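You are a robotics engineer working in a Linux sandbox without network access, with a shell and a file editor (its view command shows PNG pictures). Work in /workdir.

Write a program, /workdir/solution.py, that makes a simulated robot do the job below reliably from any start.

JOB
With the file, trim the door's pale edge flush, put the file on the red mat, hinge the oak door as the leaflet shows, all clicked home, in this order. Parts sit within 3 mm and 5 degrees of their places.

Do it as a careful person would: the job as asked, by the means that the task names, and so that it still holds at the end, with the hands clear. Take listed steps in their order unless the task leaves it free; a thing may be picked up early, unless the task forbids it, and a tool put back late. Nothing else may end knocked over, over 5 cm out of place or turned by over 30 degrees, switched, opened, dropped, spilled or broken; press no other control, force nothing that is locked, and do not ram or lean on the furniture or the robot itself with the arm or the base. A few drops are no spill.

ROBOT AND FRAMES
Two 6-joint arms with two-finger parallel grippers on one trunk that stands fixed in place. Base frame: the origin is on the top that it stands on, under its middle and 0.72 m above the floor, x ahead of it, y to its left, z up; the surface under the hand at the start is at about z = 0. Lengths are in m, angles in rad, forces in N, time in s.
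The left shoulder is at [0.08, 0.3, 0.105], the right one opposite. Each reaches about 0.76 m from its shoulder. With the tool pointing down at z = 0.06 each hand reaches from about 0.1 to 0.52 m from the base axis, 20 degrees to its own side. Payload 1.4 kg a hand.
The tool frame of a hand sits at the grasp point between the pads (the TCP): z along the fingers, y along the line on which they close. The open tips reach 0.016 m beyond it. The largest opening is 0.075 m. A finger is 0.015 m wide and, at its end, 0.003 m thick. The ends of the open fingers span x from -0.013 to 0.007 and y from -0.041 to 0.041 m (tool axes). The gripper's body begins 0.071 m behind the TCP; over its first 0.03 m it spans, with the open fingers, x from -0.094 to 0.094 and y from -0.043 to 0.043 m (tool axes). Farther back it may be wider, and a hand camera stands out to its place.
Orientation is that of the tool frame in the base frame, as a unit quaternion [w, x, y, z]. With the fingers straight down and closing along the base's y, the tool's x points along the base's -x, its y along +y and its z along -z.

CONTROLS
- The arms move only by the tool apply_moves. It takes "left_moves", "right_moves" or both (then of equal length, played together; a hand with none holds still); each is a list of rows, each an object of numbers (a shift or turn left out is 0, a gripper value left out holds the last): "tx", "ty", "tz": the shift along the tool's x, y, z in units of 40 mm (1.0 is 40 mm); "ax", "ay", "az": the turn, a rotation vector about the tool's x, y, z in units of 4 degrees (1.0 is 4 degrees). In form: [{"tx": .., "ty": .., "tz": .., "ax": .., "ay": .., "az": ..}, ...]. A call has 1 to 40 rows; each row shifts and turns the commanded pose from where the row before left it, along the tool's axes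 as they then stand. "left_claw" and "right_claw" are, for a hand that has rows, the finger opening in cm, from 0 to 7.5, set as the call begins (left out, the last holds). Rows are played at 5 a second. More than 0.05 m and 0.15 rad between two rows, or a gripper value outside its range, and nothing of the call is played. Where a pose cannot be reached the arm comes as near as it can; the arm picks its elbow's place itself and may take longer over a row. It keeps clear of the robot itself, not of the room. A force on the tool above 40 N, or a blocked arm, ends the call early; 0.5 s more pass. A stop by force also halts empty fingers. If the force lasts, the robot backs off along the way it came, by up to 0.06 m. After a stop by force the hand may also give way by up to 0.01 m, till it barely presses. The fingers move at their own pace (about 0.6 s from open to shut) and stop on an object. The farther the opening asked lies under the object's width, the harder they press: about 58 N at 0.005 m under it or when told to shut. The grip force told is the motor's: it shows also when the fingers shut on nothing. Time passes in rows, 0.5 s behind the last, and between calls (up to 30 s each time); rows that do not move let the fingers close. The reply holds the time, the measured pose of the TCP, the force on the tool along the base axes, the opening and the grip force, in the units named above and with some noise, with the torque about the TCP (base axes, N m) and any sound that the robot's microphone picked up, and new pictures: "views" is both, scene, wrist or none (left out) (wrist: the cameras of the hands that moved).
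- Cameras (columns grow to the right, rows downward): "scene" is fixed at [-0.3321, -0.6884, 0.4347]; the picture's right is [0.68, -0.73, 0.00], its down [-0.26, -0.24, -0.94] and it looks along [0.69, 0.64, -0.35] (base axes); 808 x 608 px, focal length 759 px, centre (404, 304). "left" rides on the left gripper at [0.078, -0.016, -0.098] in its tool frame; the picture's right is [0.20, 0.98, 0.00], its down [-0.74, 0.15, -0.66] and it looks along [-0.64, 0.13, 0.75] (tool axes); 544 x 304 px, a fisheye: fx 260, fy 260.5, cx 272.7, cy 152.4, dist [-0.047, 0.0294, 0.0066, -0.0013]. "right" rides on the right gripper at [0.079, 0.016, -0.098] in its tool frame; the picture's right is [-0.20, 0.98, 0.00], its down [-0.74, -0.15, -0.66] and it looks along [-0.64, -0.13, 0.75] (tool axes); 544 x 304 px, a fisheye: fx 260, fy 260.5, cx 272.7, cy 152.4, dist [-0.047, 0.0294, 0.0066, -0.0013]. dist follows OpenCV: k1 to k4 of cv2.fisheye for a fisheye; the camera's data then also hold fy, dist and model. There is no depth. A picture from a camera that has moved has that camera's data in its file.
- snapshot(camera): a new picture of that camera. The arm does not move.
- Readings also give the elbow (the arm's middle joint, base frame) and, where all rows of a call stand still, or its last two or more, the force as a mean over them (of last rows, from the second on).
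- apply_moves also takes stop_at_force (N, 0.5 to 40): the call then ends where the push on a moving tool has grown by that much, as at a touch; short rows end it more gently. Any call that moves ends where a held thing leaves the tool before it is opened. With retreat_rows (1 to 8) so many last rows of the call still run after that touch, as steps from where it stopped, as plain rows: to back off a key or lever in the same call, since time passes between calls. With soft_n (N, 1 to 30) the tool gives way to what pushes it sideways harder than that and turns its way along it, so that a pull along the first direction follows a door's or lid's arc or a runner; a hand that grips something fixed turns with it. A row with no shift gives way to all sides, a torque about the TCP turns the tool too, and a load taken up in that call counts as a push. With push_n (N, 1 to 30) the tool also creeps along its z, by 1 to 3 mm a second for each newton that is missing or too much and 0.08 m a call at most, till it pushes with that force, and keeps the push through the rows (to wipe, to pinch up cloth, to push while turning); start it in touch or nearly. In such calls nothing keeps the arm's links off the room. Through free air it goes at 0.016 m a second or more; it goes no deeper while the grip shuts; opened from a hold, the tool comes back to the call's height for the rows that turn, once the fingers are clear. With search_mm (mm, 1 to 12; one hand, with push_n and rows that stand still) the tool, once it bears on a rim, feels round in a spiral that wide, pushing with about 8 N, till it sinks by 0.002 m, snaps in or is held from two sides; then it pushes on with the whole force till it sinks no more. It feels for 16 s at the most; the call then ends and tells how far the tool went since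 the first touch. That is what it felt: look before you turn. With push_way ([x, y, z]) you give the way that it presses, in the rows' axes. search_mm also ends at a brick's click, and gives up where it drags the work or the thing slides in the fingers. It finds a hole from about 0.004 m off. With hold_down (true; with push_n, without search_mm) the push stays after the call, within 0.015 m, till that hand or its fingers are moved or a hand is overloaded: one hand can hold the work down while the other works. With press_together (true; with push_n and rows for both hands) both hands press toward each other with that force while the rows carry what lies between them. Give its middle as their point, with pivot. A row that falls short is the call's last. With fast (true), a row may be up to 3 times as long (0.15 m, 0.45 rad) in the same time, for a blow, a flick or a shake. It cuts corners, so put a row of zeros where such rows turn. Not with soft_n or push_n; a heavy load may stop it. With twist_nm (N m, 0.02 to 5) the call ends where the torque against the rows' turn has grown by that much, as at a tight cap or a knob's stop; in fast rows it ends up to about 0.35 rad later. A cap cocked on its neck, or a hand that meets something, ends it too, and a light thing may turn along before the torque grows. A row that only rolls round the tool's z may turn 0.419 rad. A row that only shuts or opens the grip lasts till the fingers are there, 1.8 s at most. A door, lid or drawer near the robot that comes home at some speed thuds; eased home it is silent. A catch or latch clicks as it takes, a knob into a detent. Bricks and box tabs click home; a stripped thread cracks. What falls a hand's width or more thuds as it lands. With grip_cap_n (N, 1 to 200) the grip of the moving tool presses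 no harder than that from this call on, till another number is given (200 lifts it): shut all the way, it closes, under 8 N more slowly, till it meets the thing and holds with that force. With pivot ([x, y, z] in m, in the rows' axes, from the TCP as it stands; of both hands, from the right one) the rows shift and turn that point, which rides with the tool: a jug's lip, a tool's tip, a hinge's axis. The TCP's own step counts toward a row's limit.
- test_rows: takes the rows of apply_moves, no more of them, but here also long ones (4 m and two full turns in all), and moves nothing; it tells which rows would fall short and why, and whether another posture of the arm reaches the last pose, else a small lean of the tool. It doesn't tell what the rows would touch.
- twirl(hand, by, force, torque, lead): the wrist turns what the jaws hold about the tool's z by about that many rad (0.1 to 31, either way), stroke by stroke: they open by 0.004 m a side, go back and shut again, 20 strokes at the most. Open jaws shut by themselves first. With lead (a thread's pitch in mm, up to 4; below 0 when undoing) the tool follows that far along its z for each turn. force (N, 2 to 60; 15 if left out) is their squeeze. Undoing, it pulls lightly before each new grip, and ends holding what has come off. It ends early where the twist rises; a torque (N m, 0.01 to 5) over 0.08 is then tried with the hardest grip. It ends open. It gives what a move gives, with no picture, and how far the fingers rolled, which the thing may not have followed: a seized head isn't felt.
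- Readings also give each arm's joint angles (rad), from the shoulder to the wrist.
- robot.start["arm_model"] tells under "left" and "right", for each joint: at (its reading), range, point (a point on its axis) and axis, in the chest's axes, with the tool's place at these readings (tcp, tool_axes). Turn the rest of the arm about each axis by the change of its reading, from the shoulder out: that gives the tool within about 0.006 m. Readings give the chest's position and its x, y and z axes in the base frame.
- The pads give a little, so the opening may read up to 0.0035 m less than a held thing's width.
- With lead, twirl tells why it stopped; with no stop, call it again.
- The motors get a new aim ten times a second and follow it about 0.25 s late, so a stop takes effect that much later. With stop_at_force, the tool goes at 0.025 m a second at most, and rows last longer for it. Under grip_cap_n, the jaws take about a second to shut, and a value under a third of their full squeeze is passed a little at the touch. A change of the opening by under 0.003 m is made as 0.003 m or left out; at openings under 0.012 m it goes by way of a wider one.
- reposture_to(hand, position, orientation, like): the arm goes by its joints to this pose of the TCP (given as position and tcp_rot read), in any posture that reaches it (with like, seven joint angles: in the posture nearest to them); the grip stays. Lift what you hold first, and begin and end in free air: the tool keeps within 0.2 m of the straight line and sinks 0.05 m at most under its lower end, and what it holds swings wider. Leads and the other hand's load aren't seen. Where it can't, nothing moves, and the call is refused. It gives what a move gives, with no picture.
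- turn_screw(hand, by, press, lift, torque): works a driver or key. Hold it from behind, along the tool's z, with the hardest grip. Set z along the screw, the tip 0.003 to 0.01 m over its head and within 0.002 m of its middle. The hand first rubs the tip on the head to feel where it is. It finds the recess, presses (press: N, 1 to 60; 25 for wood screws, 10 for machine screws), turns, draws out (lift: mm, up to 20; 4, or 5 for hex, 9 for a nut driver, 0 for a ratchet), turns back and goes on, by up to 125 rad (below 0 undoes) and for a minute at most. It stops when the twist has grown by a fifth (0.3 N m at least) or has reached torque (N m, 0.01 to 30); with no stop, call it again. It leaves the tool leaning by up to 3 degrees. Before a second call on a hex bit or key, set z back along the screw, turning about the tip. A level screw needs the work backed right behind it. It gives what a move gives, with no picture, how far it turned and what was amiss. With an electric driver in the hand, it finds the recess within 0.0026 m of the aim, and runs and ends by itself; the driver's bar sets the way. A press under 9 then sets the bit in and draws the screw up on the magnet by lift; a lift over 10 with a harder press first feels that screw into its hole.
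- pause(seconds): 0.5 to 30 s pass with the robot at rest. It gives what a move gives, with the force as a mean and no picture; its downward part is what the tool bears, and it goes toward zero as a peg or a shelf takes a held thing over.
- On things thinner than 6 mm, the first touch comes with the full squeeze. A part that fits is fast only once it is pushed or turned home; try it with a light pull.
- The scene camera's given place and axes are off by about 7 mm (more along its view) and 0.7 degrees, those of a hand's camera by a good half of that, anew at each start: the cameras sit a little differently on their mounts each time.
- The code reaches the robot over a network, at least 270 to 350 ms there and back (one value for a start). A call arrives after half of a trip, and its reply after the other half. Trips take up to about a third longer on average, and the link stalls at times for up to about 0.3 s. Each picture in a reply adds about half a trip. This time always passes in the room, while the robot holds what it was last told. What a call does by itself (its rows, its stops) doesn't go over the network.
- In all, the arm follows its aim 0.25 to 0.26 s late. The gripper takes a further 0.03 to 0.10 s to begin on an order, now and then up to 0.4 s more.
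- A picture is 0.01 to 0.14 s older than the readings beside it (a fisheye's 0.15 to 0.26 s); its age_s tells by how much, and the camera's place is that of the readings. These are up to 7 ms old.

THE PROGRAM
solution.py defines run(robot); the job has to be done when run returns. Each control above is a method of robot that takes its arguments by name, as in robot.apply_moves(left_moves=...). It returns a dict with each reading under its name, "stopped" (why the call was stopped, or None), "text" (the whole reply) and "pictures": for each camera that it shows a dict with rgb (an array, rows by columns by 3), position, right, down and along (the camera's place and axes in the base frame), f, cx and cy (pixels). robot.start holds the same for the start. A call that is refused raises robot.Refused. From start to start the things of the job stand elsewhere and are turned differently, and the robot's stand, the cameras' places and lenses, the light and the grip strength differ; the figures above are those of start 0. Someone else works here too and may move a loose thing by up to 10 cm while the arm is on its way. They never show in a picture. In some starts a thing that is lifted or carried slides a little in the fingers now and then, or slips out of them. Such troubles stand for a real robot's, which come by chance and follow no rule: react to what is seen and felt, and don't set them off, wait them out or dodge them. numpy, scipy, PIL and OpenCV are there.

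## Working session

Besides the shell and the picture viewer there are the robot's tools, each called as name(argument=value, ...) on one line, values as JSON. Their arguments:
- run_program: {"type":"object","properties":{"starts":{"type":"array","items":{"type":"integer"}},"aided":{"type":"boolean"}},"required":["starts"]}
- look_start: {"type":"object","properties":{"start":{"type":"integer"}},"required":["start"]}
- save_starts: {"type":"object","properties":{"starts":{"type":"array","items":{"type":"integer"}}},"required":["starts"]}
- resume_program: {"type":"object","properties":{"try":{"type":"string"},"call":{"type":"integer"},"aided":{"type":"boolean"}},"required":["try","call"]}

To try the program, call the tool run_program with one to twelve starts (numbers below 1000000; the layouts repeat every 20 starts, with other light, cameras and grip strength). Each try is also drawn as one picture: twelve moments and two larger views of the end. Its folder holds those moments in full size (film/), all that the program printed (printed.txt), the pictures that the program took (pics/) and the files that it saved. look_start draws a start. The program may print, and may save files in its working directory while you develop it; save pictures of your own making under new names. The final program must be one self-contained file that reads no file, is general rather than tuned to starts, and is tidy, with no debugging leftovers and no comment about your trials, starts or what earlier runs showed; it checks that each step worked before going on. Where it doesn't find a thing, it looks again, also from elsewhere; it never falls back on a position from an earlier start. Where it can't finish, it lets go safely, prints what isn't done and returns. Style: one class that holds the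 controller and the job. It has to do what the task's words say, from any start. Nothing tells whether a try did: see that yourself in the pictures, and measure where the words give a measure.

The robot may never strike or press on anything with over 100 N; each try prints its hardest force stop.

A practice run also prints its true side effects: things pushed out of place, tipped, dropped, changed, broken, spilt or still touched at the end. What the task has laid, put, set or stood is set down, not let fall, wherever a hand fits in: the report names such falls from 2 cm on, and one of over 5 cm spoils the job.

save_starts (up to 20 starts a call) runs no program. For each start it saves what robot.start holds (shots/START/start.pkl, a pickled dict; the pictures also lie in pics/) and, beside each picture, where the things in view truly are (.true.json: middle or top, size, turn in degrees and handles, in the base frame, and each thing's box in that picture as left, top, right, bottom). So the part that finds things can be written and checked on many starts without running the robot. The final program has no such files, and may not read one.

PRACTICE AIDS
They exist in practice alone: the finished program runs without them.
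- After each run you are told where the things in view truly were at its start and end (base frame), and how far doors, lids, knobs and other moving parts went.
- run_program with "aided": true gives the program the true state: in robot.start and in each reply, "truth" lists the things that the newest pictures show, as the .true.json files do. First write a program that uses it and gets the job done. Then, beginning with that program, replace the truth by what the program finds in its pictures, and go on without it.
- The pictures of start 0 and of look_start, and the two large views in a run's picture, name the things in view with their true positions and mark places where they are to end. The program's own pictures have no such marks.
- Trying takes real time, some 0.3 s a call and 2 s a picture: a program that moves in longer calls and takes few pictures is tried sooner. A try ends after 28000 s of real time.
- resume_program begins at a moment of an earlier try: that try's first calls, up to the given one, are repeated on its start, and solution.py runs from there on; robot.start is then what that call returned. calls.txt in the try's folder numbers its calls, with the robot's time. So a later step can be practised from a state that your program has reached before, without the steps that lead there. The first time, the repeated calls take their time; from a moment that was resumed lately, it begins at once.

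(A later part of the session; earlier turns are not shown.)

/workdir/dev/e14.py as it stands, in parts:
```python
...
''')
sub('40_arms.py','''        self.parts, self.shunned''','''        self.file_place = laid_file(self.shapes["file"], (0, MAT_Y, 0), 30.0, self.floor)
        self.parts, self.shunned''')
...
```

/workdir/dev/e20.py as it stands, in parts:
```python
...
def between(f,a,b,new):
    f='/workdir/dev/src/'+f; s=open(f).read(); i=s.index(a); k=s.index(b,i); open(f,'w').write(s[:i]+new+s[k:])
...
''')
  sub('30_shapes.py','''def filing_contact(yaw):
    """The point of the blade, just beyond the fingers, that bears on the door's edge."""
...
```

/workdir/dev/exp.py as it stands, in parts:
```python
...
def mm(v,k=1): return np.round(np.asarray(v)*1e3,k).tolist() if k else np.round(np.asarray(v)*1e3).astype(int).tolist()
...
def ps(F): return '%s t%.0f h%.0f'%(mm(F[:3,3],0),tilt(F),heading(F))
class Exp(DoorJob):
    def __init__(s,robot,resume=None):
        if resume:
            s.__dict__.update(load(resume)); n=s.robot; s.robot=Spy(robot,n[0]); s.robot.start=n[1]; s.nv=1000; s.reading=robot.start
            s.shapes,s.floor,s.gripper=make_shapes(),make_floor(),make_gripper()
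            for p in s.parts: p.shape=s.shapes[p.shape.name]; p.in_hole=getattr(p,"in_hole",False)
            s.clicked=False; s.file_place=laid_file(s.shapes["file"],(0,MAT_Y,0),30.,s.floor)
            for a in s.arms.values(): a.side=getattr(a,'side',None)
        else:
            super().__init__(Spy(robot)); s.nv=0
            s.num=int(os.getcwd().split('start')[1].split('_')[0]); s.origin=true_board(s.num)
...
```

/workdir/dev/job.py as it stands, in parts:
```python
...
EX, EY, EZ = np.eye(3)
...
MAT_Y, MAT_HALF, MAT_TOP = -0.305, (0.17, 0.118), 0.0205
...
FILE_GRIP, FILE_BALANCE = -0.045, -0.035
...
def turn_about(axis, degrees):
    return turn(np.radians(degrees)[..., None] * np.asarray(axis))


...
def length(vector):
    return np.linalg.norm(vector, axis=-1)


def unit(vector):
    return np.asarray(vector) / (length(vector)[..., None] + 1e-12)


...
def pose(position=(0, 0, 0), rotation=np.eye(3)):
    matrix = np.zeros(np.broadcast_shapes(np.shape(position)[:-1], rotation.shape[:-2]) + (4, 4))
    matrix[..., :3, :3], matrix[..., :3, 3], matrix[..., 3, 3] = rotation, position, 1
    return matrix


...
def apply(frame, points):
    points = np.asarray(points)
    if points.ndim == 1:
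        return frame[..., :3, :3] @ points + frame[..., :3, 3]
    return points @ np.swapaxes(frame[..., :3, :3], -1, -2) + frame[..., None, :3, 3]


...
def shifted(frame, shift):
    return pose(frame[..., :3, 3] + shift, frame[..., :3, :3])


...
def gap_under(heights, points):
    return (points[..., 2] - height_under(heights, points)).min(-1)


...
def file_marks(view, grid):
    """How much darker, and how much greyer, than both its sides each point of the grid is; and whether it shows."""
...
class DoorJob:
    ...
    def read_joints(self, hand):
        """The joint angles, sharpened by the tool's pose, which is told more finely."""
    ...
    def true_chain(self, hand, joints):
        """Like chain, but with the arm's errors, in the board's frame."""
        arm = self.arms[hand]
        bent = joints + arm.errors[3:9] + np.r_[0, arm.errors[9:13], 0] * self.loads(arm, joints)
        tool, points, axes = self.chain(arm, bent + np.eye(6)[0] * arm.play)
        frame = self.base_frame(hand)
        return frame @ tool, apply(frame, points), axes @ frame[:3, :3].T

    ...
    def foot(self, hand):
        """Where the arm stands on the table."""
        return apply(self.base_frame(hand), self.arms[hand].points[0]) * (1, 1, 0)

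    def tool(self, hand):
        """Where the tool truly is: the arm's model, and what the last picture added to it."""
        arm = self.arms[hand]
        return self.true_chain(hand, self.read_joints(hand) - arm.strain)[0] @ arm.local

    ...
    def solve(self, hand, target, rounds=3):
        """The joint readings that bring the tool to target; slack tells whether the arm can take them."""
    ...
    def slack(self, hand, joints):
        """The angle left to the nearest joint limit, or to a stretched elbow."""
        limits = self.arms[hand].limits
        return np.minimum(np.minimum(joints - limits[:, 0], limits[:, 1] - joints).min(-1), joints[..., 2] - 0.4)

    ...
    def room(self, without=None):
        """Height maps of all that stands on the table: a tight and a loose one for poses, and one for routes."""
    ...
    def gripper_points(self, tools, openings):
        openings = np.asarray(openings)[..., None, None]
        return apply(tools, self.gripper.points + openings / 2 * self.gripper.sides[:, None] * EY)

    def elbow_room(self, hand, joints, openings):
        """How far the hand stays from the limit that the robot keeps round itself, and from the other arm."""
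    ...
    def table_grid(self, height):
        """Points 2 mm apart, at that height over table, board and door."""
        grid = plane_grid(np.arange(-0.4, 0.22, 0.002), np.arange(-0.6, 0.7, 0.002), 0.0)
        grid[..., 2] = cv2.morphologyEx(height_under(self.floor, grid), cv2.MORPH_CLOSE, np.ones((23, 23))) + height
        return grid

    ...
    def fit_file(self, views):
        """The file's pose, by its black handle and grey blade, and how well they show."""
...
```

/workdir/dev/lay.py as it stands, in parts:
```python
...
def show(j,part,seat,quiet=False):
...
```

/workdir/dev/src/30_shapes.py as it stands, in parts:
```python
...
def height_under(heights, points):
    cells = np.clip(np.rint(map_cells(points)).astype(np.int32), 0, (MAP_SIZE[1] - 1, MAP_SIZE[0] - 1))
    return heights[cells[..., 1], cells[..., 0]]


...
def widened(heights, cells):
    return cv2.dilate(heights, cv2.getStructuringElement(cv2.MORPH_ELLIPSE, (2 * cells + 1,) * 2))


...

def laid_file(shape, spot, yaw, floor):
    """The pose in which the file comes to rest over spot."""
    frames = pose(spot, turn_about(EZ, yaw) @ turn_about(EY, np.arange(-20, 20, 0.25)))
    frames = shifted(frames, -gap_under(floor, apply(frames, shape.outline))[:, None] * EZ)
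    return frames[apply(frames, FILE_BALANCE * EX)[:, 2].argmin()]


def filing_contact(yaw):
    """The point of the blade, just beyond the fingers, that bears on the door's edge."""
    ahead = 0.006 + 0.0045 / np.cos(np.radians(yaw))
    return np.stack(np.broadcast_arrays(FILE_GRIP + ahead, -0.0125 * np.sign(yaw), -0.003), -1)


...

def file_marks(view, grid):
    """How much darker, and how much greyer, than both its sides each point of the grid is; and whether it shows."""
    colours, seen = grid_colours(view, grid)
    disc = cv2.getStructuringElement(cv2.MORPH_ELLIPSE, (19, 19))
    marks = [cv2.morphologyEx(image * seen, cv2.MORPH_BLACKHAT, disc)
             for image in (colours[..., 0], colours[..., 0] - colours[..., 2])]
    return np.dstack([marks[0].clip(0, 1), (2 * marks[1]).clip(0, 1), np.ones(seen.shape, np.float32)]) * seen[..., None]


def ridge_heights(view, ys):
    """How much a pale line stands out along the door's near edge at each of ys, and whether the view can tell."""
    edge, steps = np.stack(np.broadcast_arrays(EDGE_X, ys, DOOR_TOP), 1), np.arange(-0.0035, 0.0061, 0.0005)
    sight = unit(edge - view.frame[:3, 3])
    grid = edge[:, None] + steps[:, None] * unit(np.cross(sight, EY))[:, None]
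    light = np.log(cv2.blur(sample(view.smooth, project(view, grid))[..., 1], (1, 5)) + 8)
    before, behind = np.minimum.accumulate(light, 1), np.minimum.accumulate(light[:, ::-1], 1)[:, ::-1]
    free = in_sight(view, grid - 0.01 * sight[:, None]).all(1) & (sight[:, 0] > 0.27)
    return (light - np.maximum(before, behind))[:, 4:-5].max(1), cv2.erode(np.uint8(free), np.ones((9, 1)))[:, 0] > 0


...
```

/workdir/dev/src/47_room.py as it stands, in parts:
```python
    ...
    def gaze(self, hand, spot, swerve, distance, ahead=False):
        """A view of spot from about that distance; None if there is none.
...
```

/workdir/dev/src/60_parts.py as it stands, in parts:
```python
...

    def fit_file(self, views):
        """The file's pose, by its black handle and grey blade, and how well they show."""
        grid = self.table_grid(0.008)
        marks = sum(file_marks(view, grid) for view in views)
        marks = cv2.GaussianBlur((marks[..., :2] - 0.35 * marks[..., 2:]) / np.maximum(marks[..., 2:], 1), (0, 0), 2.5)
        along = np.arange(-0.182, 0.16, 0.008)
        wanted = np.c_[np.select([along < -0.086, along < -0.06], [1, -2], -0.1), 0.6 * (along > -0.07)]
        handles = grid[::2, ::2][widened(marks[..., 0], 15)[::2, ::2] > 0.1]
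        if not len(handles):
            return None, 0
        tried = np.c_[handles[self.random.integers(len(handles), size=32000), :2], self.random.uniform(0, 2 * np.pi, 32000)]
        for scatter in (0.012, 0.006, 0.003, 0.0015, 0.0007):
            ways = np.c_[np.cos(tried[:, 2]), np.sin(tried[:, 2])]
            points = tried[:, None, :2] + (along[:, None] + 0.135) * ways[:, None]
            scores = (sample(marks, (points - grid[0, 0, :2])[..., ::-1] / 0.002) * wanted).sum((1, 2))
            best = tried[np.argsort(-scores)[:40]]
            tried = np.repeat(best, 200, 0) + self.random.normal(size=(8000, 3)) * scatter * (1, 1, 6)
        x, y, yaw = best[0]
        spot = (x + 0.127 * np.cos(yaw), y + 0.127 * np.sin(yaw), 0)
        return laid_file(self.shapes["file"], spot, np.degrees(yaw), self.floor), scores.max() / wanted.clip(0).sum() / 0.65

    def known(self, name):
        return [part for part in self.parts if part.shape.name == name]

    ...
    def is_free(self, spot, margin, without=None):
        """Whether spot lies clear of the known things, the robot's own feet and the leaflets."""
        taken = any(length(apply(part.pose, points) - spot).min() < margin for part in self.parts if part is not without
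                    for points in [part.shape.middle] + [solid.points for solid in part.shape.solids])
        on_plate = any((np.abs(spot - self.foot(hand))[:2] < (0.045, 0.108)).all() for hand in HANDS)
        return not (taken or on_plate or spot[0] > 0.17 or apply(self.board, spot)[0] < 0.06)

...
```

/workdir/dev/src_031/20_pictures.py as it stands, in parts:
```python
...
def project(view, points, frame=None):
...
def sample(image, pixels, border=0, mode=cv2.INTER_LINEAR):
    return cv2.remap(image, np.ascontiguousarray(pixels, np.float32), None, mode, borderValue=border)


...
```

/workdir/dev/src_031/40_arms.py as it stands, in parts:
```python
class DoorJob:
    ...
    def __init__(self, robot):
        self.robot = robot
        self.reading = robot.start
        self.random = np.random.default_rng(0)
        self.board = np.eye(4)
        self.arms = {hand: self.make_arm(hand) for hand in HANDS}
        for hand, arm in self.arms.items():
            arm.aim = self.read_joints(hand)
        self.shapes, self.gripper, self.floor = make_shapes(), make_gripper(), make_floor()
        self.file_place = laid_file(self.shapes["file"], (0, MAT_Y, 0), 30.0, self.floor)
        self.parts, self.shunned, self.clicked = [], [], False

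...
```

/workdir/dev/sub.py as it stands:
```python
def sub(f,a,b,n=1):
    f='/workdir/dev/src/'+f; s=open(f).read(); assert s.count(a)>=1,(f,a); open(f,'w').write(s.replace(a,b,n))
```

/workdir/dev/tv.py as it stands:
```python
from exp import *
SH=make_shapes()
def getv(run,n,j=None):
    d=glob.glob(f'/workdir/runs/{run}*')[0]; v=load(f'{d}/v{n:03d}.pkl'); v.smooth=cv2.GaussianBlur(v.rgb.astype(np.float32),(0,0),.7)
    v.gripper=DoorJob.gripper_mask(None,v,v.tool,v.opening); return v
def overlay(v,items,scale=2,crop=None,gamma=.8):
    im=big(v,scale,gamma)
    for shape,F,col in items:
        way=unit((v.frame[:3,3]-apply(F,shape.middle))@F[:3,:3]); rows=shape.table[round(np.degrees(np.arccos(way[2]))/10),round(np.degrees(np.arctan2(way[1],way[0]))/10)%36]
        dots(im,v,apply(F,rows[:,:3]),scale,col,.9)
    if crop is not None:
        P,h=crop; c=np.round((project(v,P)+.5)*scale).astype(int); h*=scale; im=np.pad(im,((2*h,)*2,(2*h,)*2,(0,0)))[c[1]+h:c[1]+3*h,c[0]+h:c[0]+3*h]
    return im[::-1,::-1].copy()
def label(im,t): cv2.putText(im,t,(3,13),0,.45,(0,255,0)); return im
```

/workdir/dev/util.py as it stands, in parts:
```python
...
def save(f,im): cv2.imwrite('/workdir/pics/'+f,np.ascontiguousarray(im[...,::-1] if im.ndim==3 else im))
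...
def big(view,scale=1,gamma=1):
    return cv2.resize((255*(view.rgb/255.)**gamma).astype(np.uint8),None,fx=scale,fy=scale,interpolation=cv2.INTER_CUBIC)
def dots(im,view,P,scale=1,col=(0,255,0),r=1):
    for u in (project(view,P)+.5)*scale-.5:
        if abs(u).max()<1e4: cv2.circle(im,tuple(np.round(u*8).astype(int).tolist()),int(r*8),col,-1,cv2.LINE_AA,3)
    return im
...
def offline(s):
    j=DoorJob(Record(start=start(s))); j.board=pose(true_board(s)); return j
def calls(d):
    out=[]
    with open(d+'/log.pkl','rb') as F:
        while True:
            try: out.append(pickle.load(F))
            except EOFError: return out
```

View /workdir/pics/a.png

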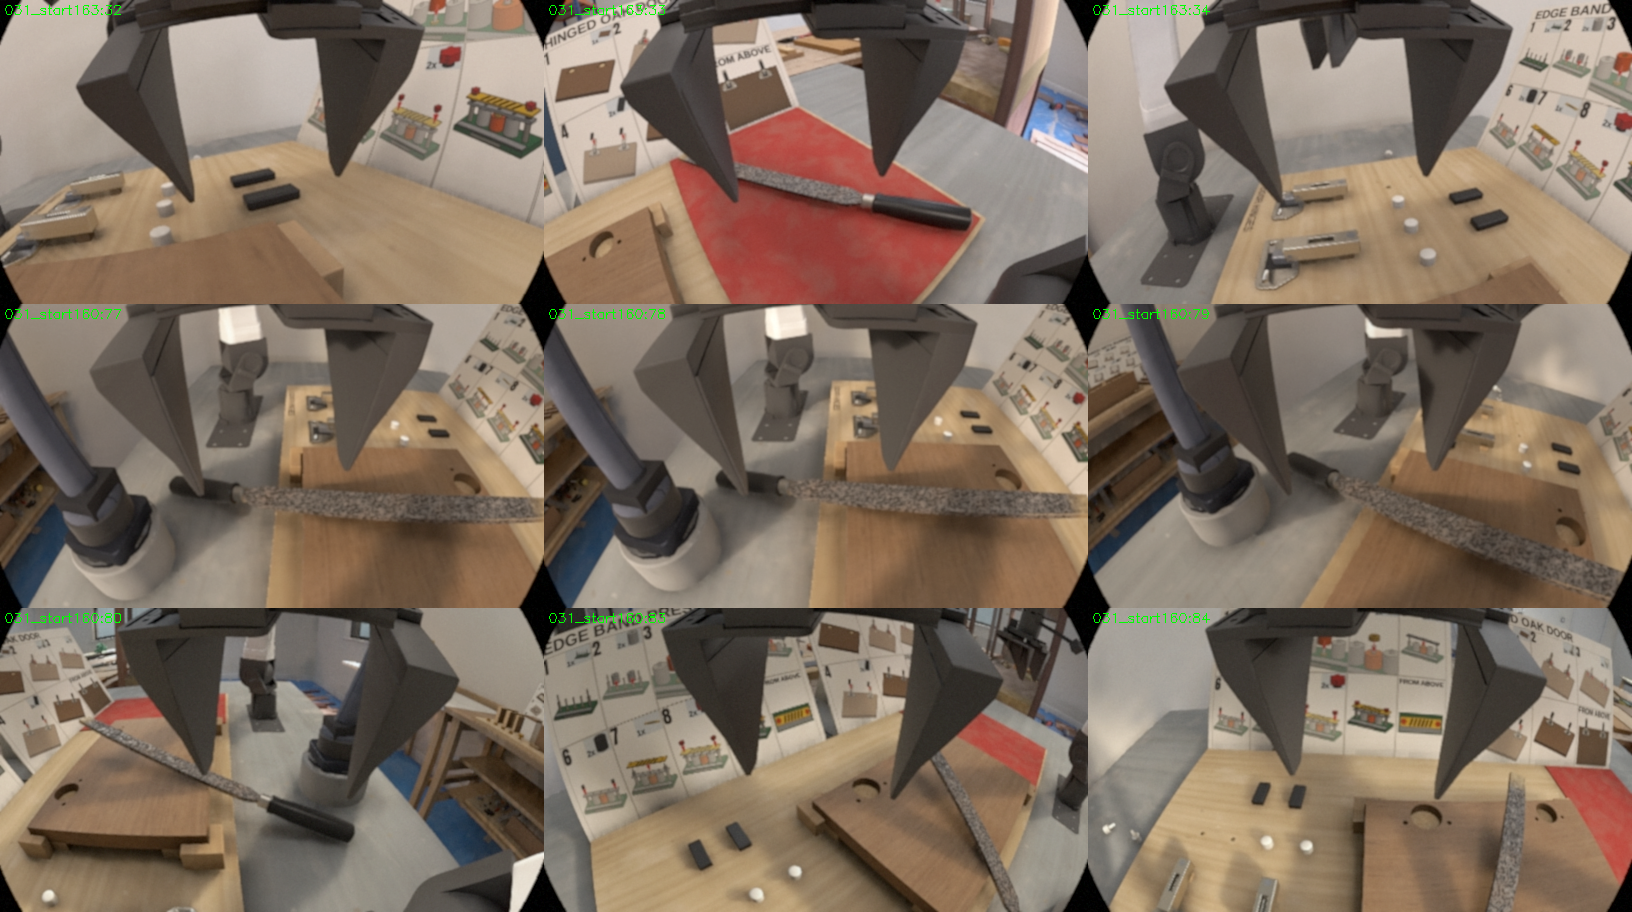

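```bash
cd /workdir/dev; cat > t93.py <<'E'
from tv import *
j=offline(3); j.board=np.eye(4); g=j.table_grid(.008)
v=getv('031_start163',33); print(v.agree,v.hand,mm(v.frame[:3,3]))
m=file_marks(v,g); o=sample(v.rgb,project(v,g))
for k in range(3):
    F,sh=j.fit_file([v]); print(ps(F),sh)
save('a.png',cv2.resize(np.hstack([o,(m*255).astype(np.uint8)]),None,fx=1.4,fy=1.4))
E
OMP_NUM_THREADS=1 python t93.py; grep -n "def project" -A16 src/20_pictures.py;  grep -n "def sample" -A10 src/20_pictures.py; grep -n "^def " src/10_geometry.py src/20_pictures.py
```

```text
0.9382832007321141 right [-184.5, -208.8, 219.0]
[-1, -309, 29] t2 h28 0.7022710572320905
[-1, -309, 29] t2 h28 0.7023355493912238
[-1, -309, 29] t2 h28 0.7024249446935262
13:def project(view, points, frame=None):
14-    frame = view.frame if frame is None else frame
15-    local = (np.asarray(points, float) - frame[:3, 3]) @ frame[:3, :3]
16-    if view.dist is None:
17-        return local[..., :2] / np.maximum(local[..., 2:], 1e-3) * view.focal + view.centre
18-    radius = np.hypot(local[..., 0], local[..., 1]) + 1e-12
19-    angle = np.minimum(np.arctan2(radius, local[..., 2]), 1.5)
20-    bent = angle * np.polyval(np.r_[view.dist[::-1], 1], angle * angle)
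21-    return local[..., :2] * (bent / radius)[..., None] * view.focal + view.centre
22-
23-
24-def sample(image, pixels, border=0, mode=cv2.INTER_LINEAR):
25-    return cv2.remap(image, np.ascontiguousarray(pixels, np.float32), None, mode, borderValue=border)
26-
27-
28-def fill_hull(mask, view, points):
29-    outline = cv2.convexHull(np.round(project(view, points) * 16).astype(np.int32))
24:def sample(image, pixels, border=0, mode=cv2.INTER_LINEAR):
25-    return cv2.remap(image, np.ascontiguousarray(pixels, np.float32), None, mode, borderValue=border)
26-
27-
28-def fill_hull(mask, view, points):
29-    outline = cv2.convexHull(np.round(project(view, points) * 16).astype(np.int32))
30-    cv2.fillConvexPoly(mask, outline, 1, shift=4)
31-
32-
33-def redness(rgb):
34-    """1 on the red mat, 0 on wood and everything else."""
src/10_geometry.py:6:def turn(vector):
src/10_geometry.py:12:def turn_about(axis, degrees):
src/10_geometry.py:16:def turn_vector(matrix):
src/10_geometry.py:20:def length(vector):
src/10_geometry.py:24:def unit(vector):
src/10_geometry.py:28:def wrapped(angle):
src/10_geometry.py:32:def pose(position=(0, 0, 0), rotation=np.eye(3)):
src/10_geometry.py:38:def inverse(frame):
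src/10_geometry.py:43:def apply(frame, points):
src/10_geometry.py:50:def nudged(frame, twist):
src/10_geometry.py:55:def shifted(frame, shift):
src/10_geometry.py:59:def twist_between(first, second):
src/10_geometry.py:64:def squared_up(axes):
src/10_geometry.py:69:def heading(frame):
src/10_geometry.py:74:def tool_pose(position, yaw=0.0, pitch=0.0):
src/10_geometry.py:79:def backed_off(tool, distance):
src/10_geometry.py:85:def combinations(*choices):
src/10_geometry.py:90:def plane_grid(xs, ys, height):
src/10_geometry.py:94:def line(first, second, step):
src/10_geometry.py:102:def ring(middle, radius, count):
src/10_geometry.py:109:def box_entry(eye, rays, low, high):
src/20_pictures.py:5:def make_view(picture, frame=None):
src/20_pictures.py:13:def project(view, points, frame=None):
src/20_pictures.py:24:def sample(image, pixels, border=0, mode=cv2.INTER_LINEAR):
src/20_pictures.py:28:def fill_hull(mask, view, points):
src/20_pictures.py:33:def redness(rgb):
src/20_pictures.py:40:def find_tip(view, guess):
src/20_pictures.py:61:def board_edges(eye):
src/20_pictures.py:89:def edge_profiles(view, frame, reach):
src/20_pictures.py:108:def strongest_edges(steps, change, spread):
src/20_pictures.py:121:def camera_slopes(view, frame, points, normals):
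src/20_pictures.py:129:def fit_board(view, doubt, twist, reaches):
src/20_pictures.py:150:def rough_twists(view, doubt, random):
```

View /workdir/pics/a.png

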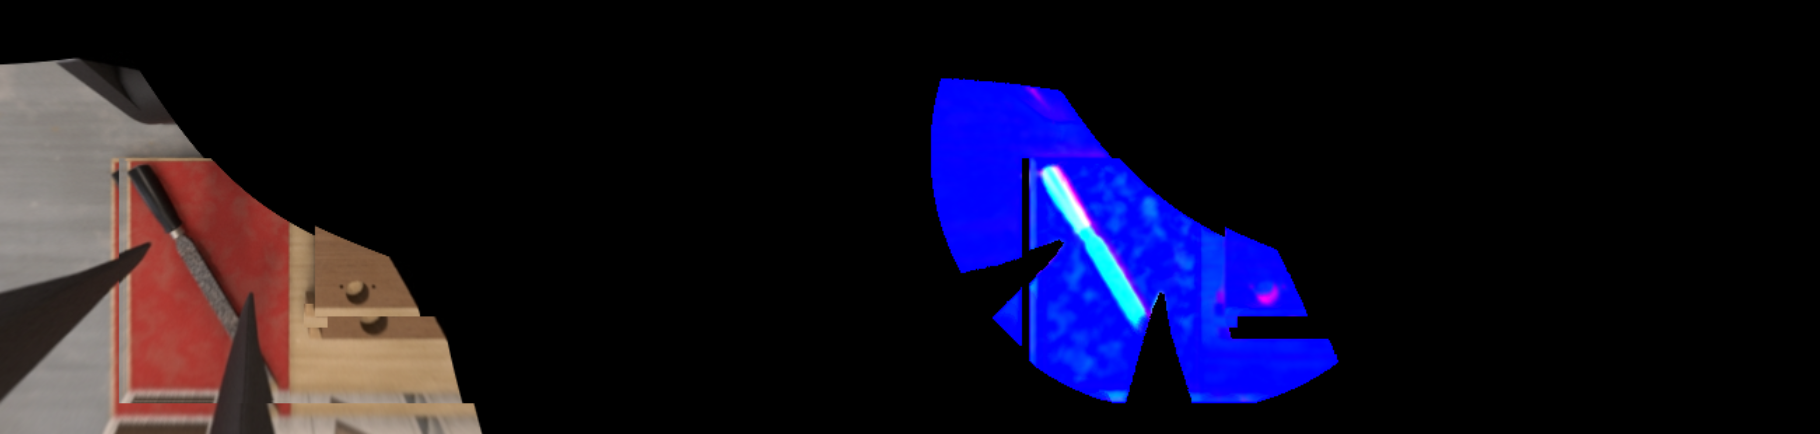

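```bash
cd /workdir/dev; cat > t94.py <<'E'
from tv import *
d=glob.glob('/workdir/runs/031_start163*')[0]; C={c[0]:c for c in calls(d)}
os.chdir('/tmp'); j=Exp(Record(start=C[35][3],Refused=Exception),resume=d+'/ck_trim.pkl')
j.arms['left'].parked=True; j.arms['right'].parked=False
v=getv('031_start163',33); F,_=j.fit_file([v]); print(ps(F))
print([(p.shape.name,ps(p.pose)) for p in j.parts])
print(j.is_free(apply(F,j.shapes['file'].middle),.006), apply(j.board,apply(F,j.shapes['file'].middle)), j.foot('right'))
j.parts.append(Record(shape=j.shapes['file'],pose=F,in_hand=None))
spot=apply(F,-.09*EX)
j.follow=lambda *a,**k: (print('follow',len(a[1])),True)[1]
j.look=lambda h: 'view'
j.astray=lambda h:0
for sw in (-20,20): print(j.gaze('right',spot,sw,.27))
E
OMP_NUM_THREADS=1 python t94.py; cd ..; diff dev/src_031/60_parts.py dev/src/60_parts.py; diff dev/src_031/47_room.py dev/src/47_room.py
```

```text
[-1, -309, 29] t2 h28
[('hinge', '[-120, 235, 18] t0 h-0'), ('hinge', '[-119, 335, 19] t0 h2'), ('pin', '[1, 299, 18] t0 h3'), ('pin', '[1, 210, 17] t0 h-152'), ('cover', '[75, 284, 19] t0 h-178'), ('cover', '[77, 236, 18] t0 h-0')]
True [ 0.27 -0.36  0.03] [-0.28 -0.28  0.  ]
None
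None
105c105
<             return False
---
>             return part.in_hole
107c107
<         part.in_hole &= length(moved[:2]) < 0.004 and frame[2, 2] > 0.94
---
>         part.in_hole &= length(moved[:2]) < 0.004 and frame[2, 2] > 0.985
5c5
<         things, tall = np.zeros_like(self.floor), np.zeros_like(self.floor)
---
>         things, tall, feet = np.zeros((3,) + MAP_SIZE, np.float32)
14a15
>             draw_level(feet, rectangle(-0.045, 0.045, 0.113), 0.075, self.foot(hand)[:2])
16c17
<         return [np.maximum(widened(np.maximum(self.floor, things), cells), widened(tall, more))
---
>         maps = [np.maximum(widened(np.maximum(self.floor, things), cells), widened(tall, more))
17a19
>         return maps[:2] + [np.maximum(maps[2], feet)]
87c89,91
<         for stations in ((here, there), (here, middle, there), (here, out, middle, back, there)):
---
>         wide = self.solve(hand, shifted(np.array([self.tool(hand), target]), (0.07, 0, 0.035)))
>         for stations in ((here, there), (here, *wide, there), (here, middle, there), (here, wide[0], middle, there),
>                          (here, middle, wide[1], there), (here, out, middle, back, there)):
```

```bash
cd /workdir/dev; cat >> t94.py <<'E'
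h='right'; here=j.read_joints(h); print('here',here,j.slack(h,here),j.elbow_room(h,here,.075),ps(j.tool(h)),tp(j.tool(h)))
R=j.route
def route(hand,st,heights,margin):
    arm=j.arms[hand]; path=np.vstack([np.linspace(a,b,int(np.abs(b-a).max()/.07)+2) for a,b in zip(st,st[1:])]); tools=j.true_chain(hand,path)[0]
    l=margin-gap_under(heights,j.gripper_points(tools,.075)); print(len(st),margin,'lifts',mm(l,0)); return R(hand,st,heights,margin)
j.route=route
T=j.travel
def travel(hand,t,**k): print('target',ps(t),tp(t)); return T(hand,t,**k)
j.travel=travel
j.gaze('right',spot,20,.27)
E
OMP_NUM_THREADS=1 python t94.py | cut -c1-220 | tail -22
```

```text
[-1, -309, 29] t2 h28
[('hinge', '[-120, 235, 18] t0 h-0'), ('hinge', '[-119, 335, 19] t0 h2'), ('pin', '[1, 299, 18] t0 h3'), ('pin', '[1, 210, 17] t0 h-152'), ('cover', '[75, 284, 19] t0 h-178'), ('cover', '[77, 236, 18] t0 h-0')]
True [ 0.27 -0.36  0.03] [-0.28 -0.28  0.  ]
None
None
here [ 0.06 -0.39  2.06  1.36  1.65  0.46] 0.17713789974200167 0.07234000191609384 [-108, -258, 137] t168 h153 y-27 p12 s1
```

```bash
cd /workdir/dev; cat >> t94.py <<'E'
print(spot)
PC=j.pose_costs
def pc(hand,tools,*a):
    c=PC(hand,tools,*a); print('finite',np.isfinite(c).sum(),len(c),tools[:,2,3].min(),tools[:,2,3].max()); return c
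j.pose_costs=pc; j.gaze('right',spot,20,.27)
print(j.shapes['file'].middle,F)
E
OMP_NUM_THREADS=1 python t94.py | cut -c1-220 | tail -8; sed -n 109,115p src/10_geometry.py; sed -n 43,58p src/10_geometry.py
```

```text
None
here [ 0.06 -0.39  2.06  1.36  1.65  0.46] 0.17713789974200167 0.07234000191609384 [-108, -258, 137] t168 h153 y-27 p12 s1
[-0.08 -0.35  0.03]
finite 0 912 0.09784166390655934 0.28892789079544356
[-0.08 -0.   -0.  ] [[ 0.89 -0.46  0.02 -0.  ]
 [ 0.46  0.89  0.01 -0.31]
 [-0.03  0.    1.    0.03]
 [ 0.    0.    0.    1.  ]]
def box_entry(eye, rays, low, high):
    """After how many ray lengths each ray from eye enters the box; infinite where it passes by."""
    with np.errstate(all="ignore"):
        first, second = (np.array(low) - eye) / rays, (np.array(high) - eye) / rays
    enter, leave = np.minimum(first, second).max(-1), np.maximum(first, second).min(-1)
    return np.where((enter < leave) & (leave > 0), enter, np.inf)

def apply(frame, points):
    points = np.asarray(points)
    if points.ndim == 1:
        return frame[..., :3, :3] @ points + frame[..., :3, 3]
    return points @ np.swapaxes(frame[..., :3, :3], -1, -2) + frame[..., None, :3, 3]


def nudged(frame, twist):
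    """The frame shifted by twist[:3] and turned about its own origin by twist[3:]."""
    return pose(frame[..., :3, 3] + twist[..., :3], turn(twist[..., 3:]) @ frame[..., :3, :3])


def shifted(frame, shift):
    return pose(frame[..., :3, 3] + shift, frame[..., :3, :3])
```

```bash
cd /workdir/dev; cat >> t94.py <<'E'
def pc(hand,tools,op,room,margin):
    s=j; joints, raised = (s.solve(hand, shifted(tools, lift * EZ), 0) for lift in (0, 0.03))
    slack = np.minimum(s.slack(hand, joints), s.slack(hand, raised) + 0.03)
    points = s.gripper_points(tools, np.full(len(tools),op)) - np.outer(s.gripper.margins, EZ)
    print((slack>.05).sum(), (gap_under(room[0],points)>margin).sum(), (s.elbow_room(hand,joints,np.full(len(tools),op))>0).sum()); print(joints[::150],s.arms[hand].limits.T, s.arms[hand].local, s.arms[hand].errors); return PC(hand,tools,op,room,margin)
j.pose_costs=pc; j.gaze('right',spot,20,.27)
E
OMP_NUM_THREADS=1 python t94.py | cut -c1-220 | tail -16
```

```text
[-0.08 -0.   -0.  ] [[ 0.89 -0.46  0.02 -0.  ]
 [ 0.46  0.89  0.01 -0.31]
 [-0.03  0.    1.    0.03]
 [ 0.    0.    0.    1.  ]]
5 767 867
[[-0.92  0.52  1.36  1.99  1.14  0.45]
 [-0.62  0.81  0.48  2.51  1.32  0.3 ]
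 [-0.35  0.28  1.4   1.89  1.5   0.09]
 [-0.21  0.05  1.34  2.03  1.59 -0.27]
 [-0.4  -0.32  1.9   1.6   1.47 -0.99]
 [-0.9  -0.15  1.6   1.9   1.32 -2.02]
 [-0.87  0.2   1.6   1.87  1.22 -2.58]] [[-2.58 -1.54  0.03 -1.54  0.03 -2.06]
 [ 3.02  2.06  3.05  1.54  3.11  2.06]] [[ 1.   -0.01  0.02  0.01]
 [ 0.01  1.    0.01  0.  ]
 [-0.02 -0.01  1.    0.01]
 [ 0.    0.    0.    1.  ]] [-0.    0.    0.    0.04  0.   -0.02 -0.09  0.03  0.06  0.    0.    0.01  0.04 -0.   -0.01 -0.01  0.   -0.01]
```

```bash
cd /workdir/dev; cp -r src src_032a; cat e20.py | head -20; cat > e32.py <<'E'
from e20 import *
between('30_shapes.py','def laid_file(','def filing_contact(','''def laid_file(spots, yaws, floor):
    """The poses in which the file comes to rest with its middle over spots; yaws are in degrees."""
    along, turns = np.linspace(-0.1885, 0.1885, 36), turn_about(EZ, yaws)
    tops = height_under(floor, apply(pose(spots, turns), np.outer(along, EX))) + np.where(along < -0.086, 0.0108, 0.0027)
    back, front = along[along < FILE_BALANCE, None], along[along > FILE_BALANCE]
    slopes = (tops[:, None, len(back):] - tops[:, :len(back), None]) / (front - back)
    heights = (tops[:, :len(back), None] + slopes * (FILE_BALANCE - back)).reshape(len(tops), -1)
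    slopes = slopes.reshape(len(tops), -1)[np.arange(len(tops)), heights.argmax(1)]
    return pose(np.c_[spots[:, :2], heights.max(1) - slopes * FILE_BALANCE], turns @ turn_about(EY, -np.degrees(np.arctan(slopes))))


''')
between('30_shapes.py','def file_marks(','def ridge_heights(','''def file_match(views, frames, inner, outer):
    """How well the views show a black handle and a grey blade at each pose, by samples that far to both sides."""
    along = np.r_[-0.2, np.linspace(-0.18, -0.094, 6), -0.078, -0.068, np.linspace(-0.05, 0.15, 9)]
    dark = np.select([along < -0.19, along < -0.086, along < -0.06], [-0.6, 1, -0.6], 0.1)
    points, total, count = apply(frames, np.outer(along, EX)), 0, 0
    for view in views:
        across = unit(np.cross(frames[:, None, :3, 0], points - view.frame[:3, 3]))
        narrow = np.where(along[:, None] < -0.06, across, frames[:, None, :3, 1])
        colours = np.log(view.smooth + 12)
        marks = np.dstack([colours[..., 0], 2 * (colours[..., 0] - colours[..., 2]), view.gripper]).astype(np.float32)
        found = np.array([sample(marks, project(view, points + step), (0, 0, 1))
                          for step in (inner * narrow, -inner * narrow, outer * across, -outer * across)])
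        seen = (found[..., 2].max(0) == 0) & (length(points - view.frame[:3, 3]) < 0.45)
        contrast = np.clip(found[2:].min(0) - found[:2].max(0), 0, 1) - 0.25
        total, count = total + seen * (contrast[..., 0] * dark + 0.6 * contrast[..., 1] * (along > -0.06)), count + seen
    return (total / np.maximum(count, 1)).sum(1) / 9


''')
between('60_parts.py','    def fit_file(','    def known(','''    def fit_file(self, views):
        """The file's pose, by its black handle and grey blade, and how well they show."""
        grid, floor = self.table_grid(0.012), widened(self.floor, 6)
        disc = cv2.getStructuringElement(cv2.MORPH_ELLIPSE, (19, 19))
        dark = np.max([cv2.morphologyEx(colours[..., 0] * seen, cv2.MORPH_BLACKHAT, disc) * seen
                       for colours, seen in (grid_colours(view, grid) for view in views)], 0)
        handles = grid[widened(dark, 5) > min(0.45, 0.9 * dark.max())]
        tried = np.c_[handles[self.random.integers(len(handles), size=24000), :2], self.random.uniform(0, 360, 24000), np.zeros((24000, 2))]
        for stage, (scatter, inner, outer) in enumerate(((10, 0, 24), (6, 2, 21), (3, 5, 18), (1.5, 7, 16), (1, 7, 16), (0, 7, 16))):
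            spots = tried[:, :3] * (1, 1, 0) + 0.135 * turn_about(EZ, tried[:, 2])[..., 0]
            frames = laid_file(spots, tried[:, 2], floor) @ pose(np.outer(tried[:, 3], EZ), turn_about(EY, tried[:, 4]))
            scores = file_match(views, frames, inner / 1000, outer / 1000) - 6 * np.abs(tried[:, 3]) - 0.015 * np.abs(tried[:, 4])
            best = np.argsort(-scores)[:40]
            leans = (self.random.random((3200, 1)) < 0.4 * (stage > 0)) * (0, 0, 0, 0.0005, 0.3) + (0.001, 0.001, 0.4, 0, 0)
            tried = np.repeat(tried[best], 80, 0) + self.random.normal(size=(3200, 5)) * scatter * leans
        return frames[best[0]], scores[best[0]]

''')
sub('40_arms.py','laid_file(self.shapes["file"], (0, MAT_Y, 0), 30.0, self.floor)','laid_file(np.array([(0, MAT_Y, 0)]), np.array([30.0]), self.floor)[0]')
E
python e32.py; sed -i 's/s.file_place=laid_file(s.shapes\["file"\],(0,MAT_Y,0),30.,s.floor)/s.file_place=laid_file(np.array([(0,MAT_Y,0)]),np.array([30.]),s.floor)[0]/' exp.py; sh build.sh; cat > t95.py <<'E'
from tv import *
j=offline(3); j.board=np.eye(4); S=j.shapes['file']; print(ps(j.file_place),j.file_place[:3,3])
cases=[('031_start163',(33,)),('031_start163',(34,35,36,37,38,39)),('031_start160',(36,37)),('031_start160',(46,47)),('031_start160',(77,78,79)),('031_start160',(80,)),('031_start160',(83,84)),('031_start160',(133,134)),('031_start160',(130,131))]
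for r in ('161','162','164','167','169','170','171','174','176','177'):
    L=[int(l.split()[1][1:]) for l in open(f'/workdir/runs/031_start{r}/trace.txt') if 'examine file' in l]
    cases+=[('031_start'+r,(n-1,n)) for n in L[:1]]
ims=[]
for run,ns in cases:
    V=[getv(run,n) for n in ns]; t=time.time(); F,sh=j.fit_file(V); t=time.time()-t
    T=[x for v in V for x in v.truth if x['name']=='file']
    e=T and mm(F[:3,3]+V[0].origin-T[-1]['centre'],0)
    print(run,ns,ps(F),'%.2f'%sh,e,T and (T[-1]['tilt'],T[-1]['yaw']),'%.1fs'%t)
    v=V[-1]; im=big(v,1,.8); dots(im,v,apply(F,S.outline),1,(0,255,0),.7); ims.append(im[::-1,::-1])
save('a.png',grid(ims[:9],3))
E
OMP_NUM_THREADS=1 python t95.py
```

```text
from sub import sub
def between(f,a,b,new):
    f='/workdir/dev/src/'+f; s=open(f).read(); i=s.index(a); k=s.index(b,i); open(f,'w').write(s[:i]+new+s[k:])
if __name__=='__main__':
  sub('00_head.py','''four that readings miss (rad / N m), how far friction lets them trail their aim, and half the first one's play.''',
  '''four that readings miss, under the arm's weight and under a push (rad / N m), how far friction lets them
# trail their aim, and half the first one's play.''')
  sub('00_head.py','''SAG = np.array([0.001, 0.0027, 0.014, 0.03])
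''','''SAG = np.array([0.001, 0.0027, 0.014, 0.03])
GIVE = np.array([0.0007, 0.0002, 0.006, 0.0135])
''')
  sub('45_moves.py','strains = torques * np.r_[0, SAG, 0]','strains = torques * np.r_[0, GIVE, 0]')
  sub('50_sight.py','(by_joint * arm.strain).T / 4','(by_joint * arm.strain).T / 2')
  between('47_room.py','        draw_level(tall, circle(0.055)','    def gripper_points','''        draw_level(tall, circle(0.055), 0.5, inverse(self.board)[:2, 3])
        maps = [np.maximum(widened(np.maximum(self.floor, things), cells), widened(tall, more))
                for cells, more in ((1, 7), (4, 10), (12, 0))]
        return maps[:2] + [np.maximum(maps[2], feet)]

''')
  sub('47_room.py','things, tall = np.zeros_like(self.floor), np.zeros_like(self.floor)','things, tall, feet = np.zeros((3,) + MAP_SIZE, np.float32)')
[0, -305, 29] t2 h30 [ 0.   -0.3   0.03]
031_start163 (33,) [-3, -306, 29] t2 h29 0.74 [-3, -1, 1] (1, 30.0) 0.6s
031_start163 (34, 35, 36, 37, 38, 39) [130, 111, 22] t2 h-66 -0.03 [130, 416, -6] (1, 30.0) 1.9s
031_start160 (36, 37) [2, -301, 29] t2 h28 0.77 [2, 4, 1] (1, 30.0) 0.9s
031_start160 (46, 47) [6, -302, 29] t2 h27 0.79 [3, 2, 1] (1, 30.0) 0.8s
031_start160 (77, 78, 79) [-133, 60, 57] t14 h-20 0.31 [1, 1, 0] (16, -22.0) 1.2s
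031_start160 (80,) [99, 166, 44] t0 h1 0.25 [233, 107, -13] (16, -22.0) 0.6s
031_start160 (83, 84) [-173, 159, 44] t0 h179 0.11 [-39, 100, -13] (16, -22.0) 0.9s
031_start160 (133, 134) [-172, 160, 44] t0 h179 0.11 [-38, 101, -13] (16, -22.0) 0.9s
031_start160 (130, 131) [-131, 60, 60] t14 h-23 0.26 [3, 1, 3] (16, -22.0) 0.9s
031_start161 (32, 33) [7, -321, 23] t4 h23 0.86 [7, -16, -5] (1, 30.0) 0.9s
031_start162 (32, 33) [-4, -307, 29] t1 h30 0.64 [-4, -2, 1] (1, 30.0) 0.8s
031_start164 (32, 33) [-3, -307, 28] t2 h29 0.75 [-3, -2, 0] (1, 30.0) 0.9s
031_start167 (33, 34) [-3, -306, 29] t3 h27 0.92 [-3, -1, 1] (1, 30.0) 0.8s
031_start169 (34, 35) [-5, -305, 29] t2 h30 0.93 [-5, 0, 1] (1, 30.0) 0.8s
031_start170 (31, 32) [1, -305, 29] t2 h30 0.62 [1, 0, 1] (1, 30.0) 0.9s
031_start171 (32, 33) [-5, -305, 29] t2 h29 0.74 [-5, 0, 1] (1, 30.0) 0.8s
031_start174 (36, 37) [-5, -306, 29] t2 h30 0.77 [-5, -1, 1] (1, 30.0) 0.8s
031_start176 (32, 33) [-1, -304, 29] t2 h29 0.65 [-1, 1, 1] (1, 30.0) 0.7s
031_start177 (44, 45) [-6, -306, 29] t2 h30 0.80 [-6, -1, 1] (1, 30.0) 0.7s
```

View /workdir/pics/a.png

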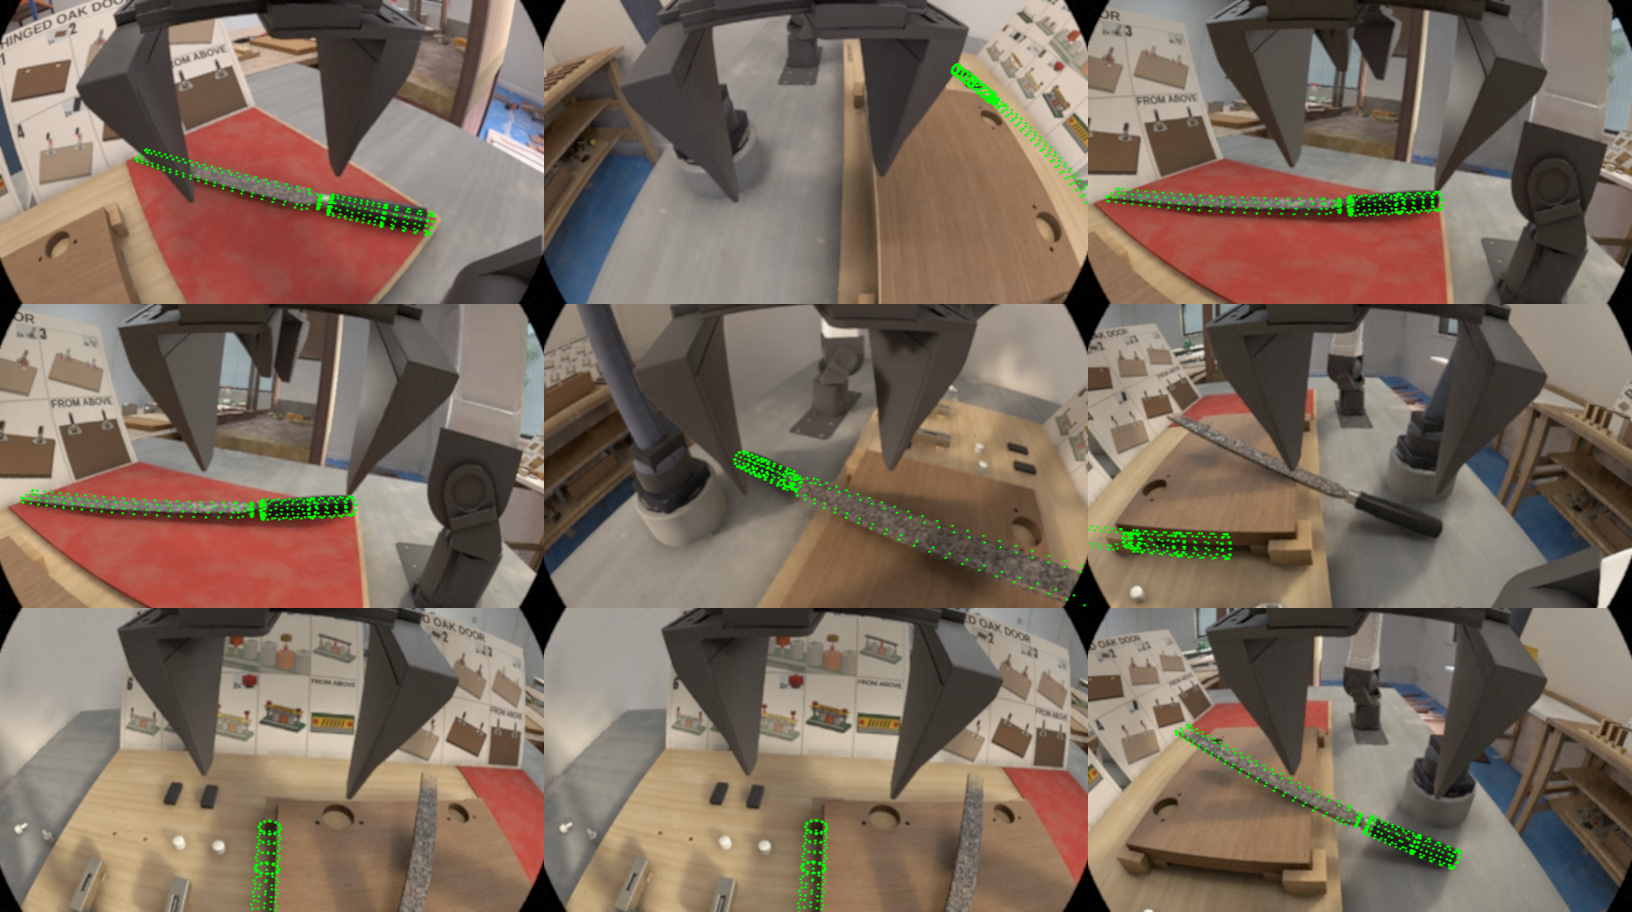

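```bash
cd /workdir/dev; cat > t96.py <<'E'
from tv import *
j=offline(3); j.board=np.eye(4); S=j.shapes['file']
ims=[]
for run,ns in [('031_start161',(32,33)),('031_start160',(80,)),('031_start160',(130,131))]:
    V=[getv(run,n) for n in ns]; F,sh=j.fit_file(V)
    T=[x for v in V for x in v.truth if x['name']=='file'][-1]
    G=pose(T['centre']-V[0].origin,turn_about(EZ,T['yaw'])@turn_about(EY,-T['tilt']*(1 if T['tilt']>5 else -1.5)))
    print(ps(F),sh,[file_match(V,G[None],a/1e3,b/1e3) for a,b in ((0,24),(2,21),(5,18),(7,16))],[(round(v.agree,2),mm(v.twist[:3])) for v in V], ps(laid_file(G[None,:3,3],np.array([T['yaw']]),widened(j.floor,6))[0]))
    for v in V:
        im=big(v,1.5,.8); dots(im,v,apply(F,S.outline),1.5,(0,255,0),.7); dots(im,v,apply(G,S.outline),1.5,(0,100,255),.7); ims.append(im[::-1,::-1])
save('a.png',grid(ims[:4],2))
E
OMP_NUM_THREADS=1 python t96.py
```

```text
[5, -307, 27] t3 h26 0.8471544895581211 [array([0.66]), array([0.74]), array([0.64]), array([0.7])] [(np.float64(0.99), [0.1, 0.2, 1.5]), (np.float64(1.0), [0.7, 0.4, 0.7])] [0, -305, 29] t2 h30
[99, 167, 44] t0 h2 0.24875139660305448 [array([0.49]), array([0.42]), array([0.16]), array([0.09])] [(np.float64(0.85), [-0.1, 0.0, -0.3])] [-134, 59, 57] t14 h-22
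[-134, 58, 57] t14 h-24 0.259004987631407 [array([0.55]), array([0.43]), array([0.21]), array([0.18])] [(np.float64(0.84), [0.1, 0.2, -0.3]), (np.float64(0.82), [-0.4, -0.3, -0.1])] [-134, 59, 57] t14 h-22
```

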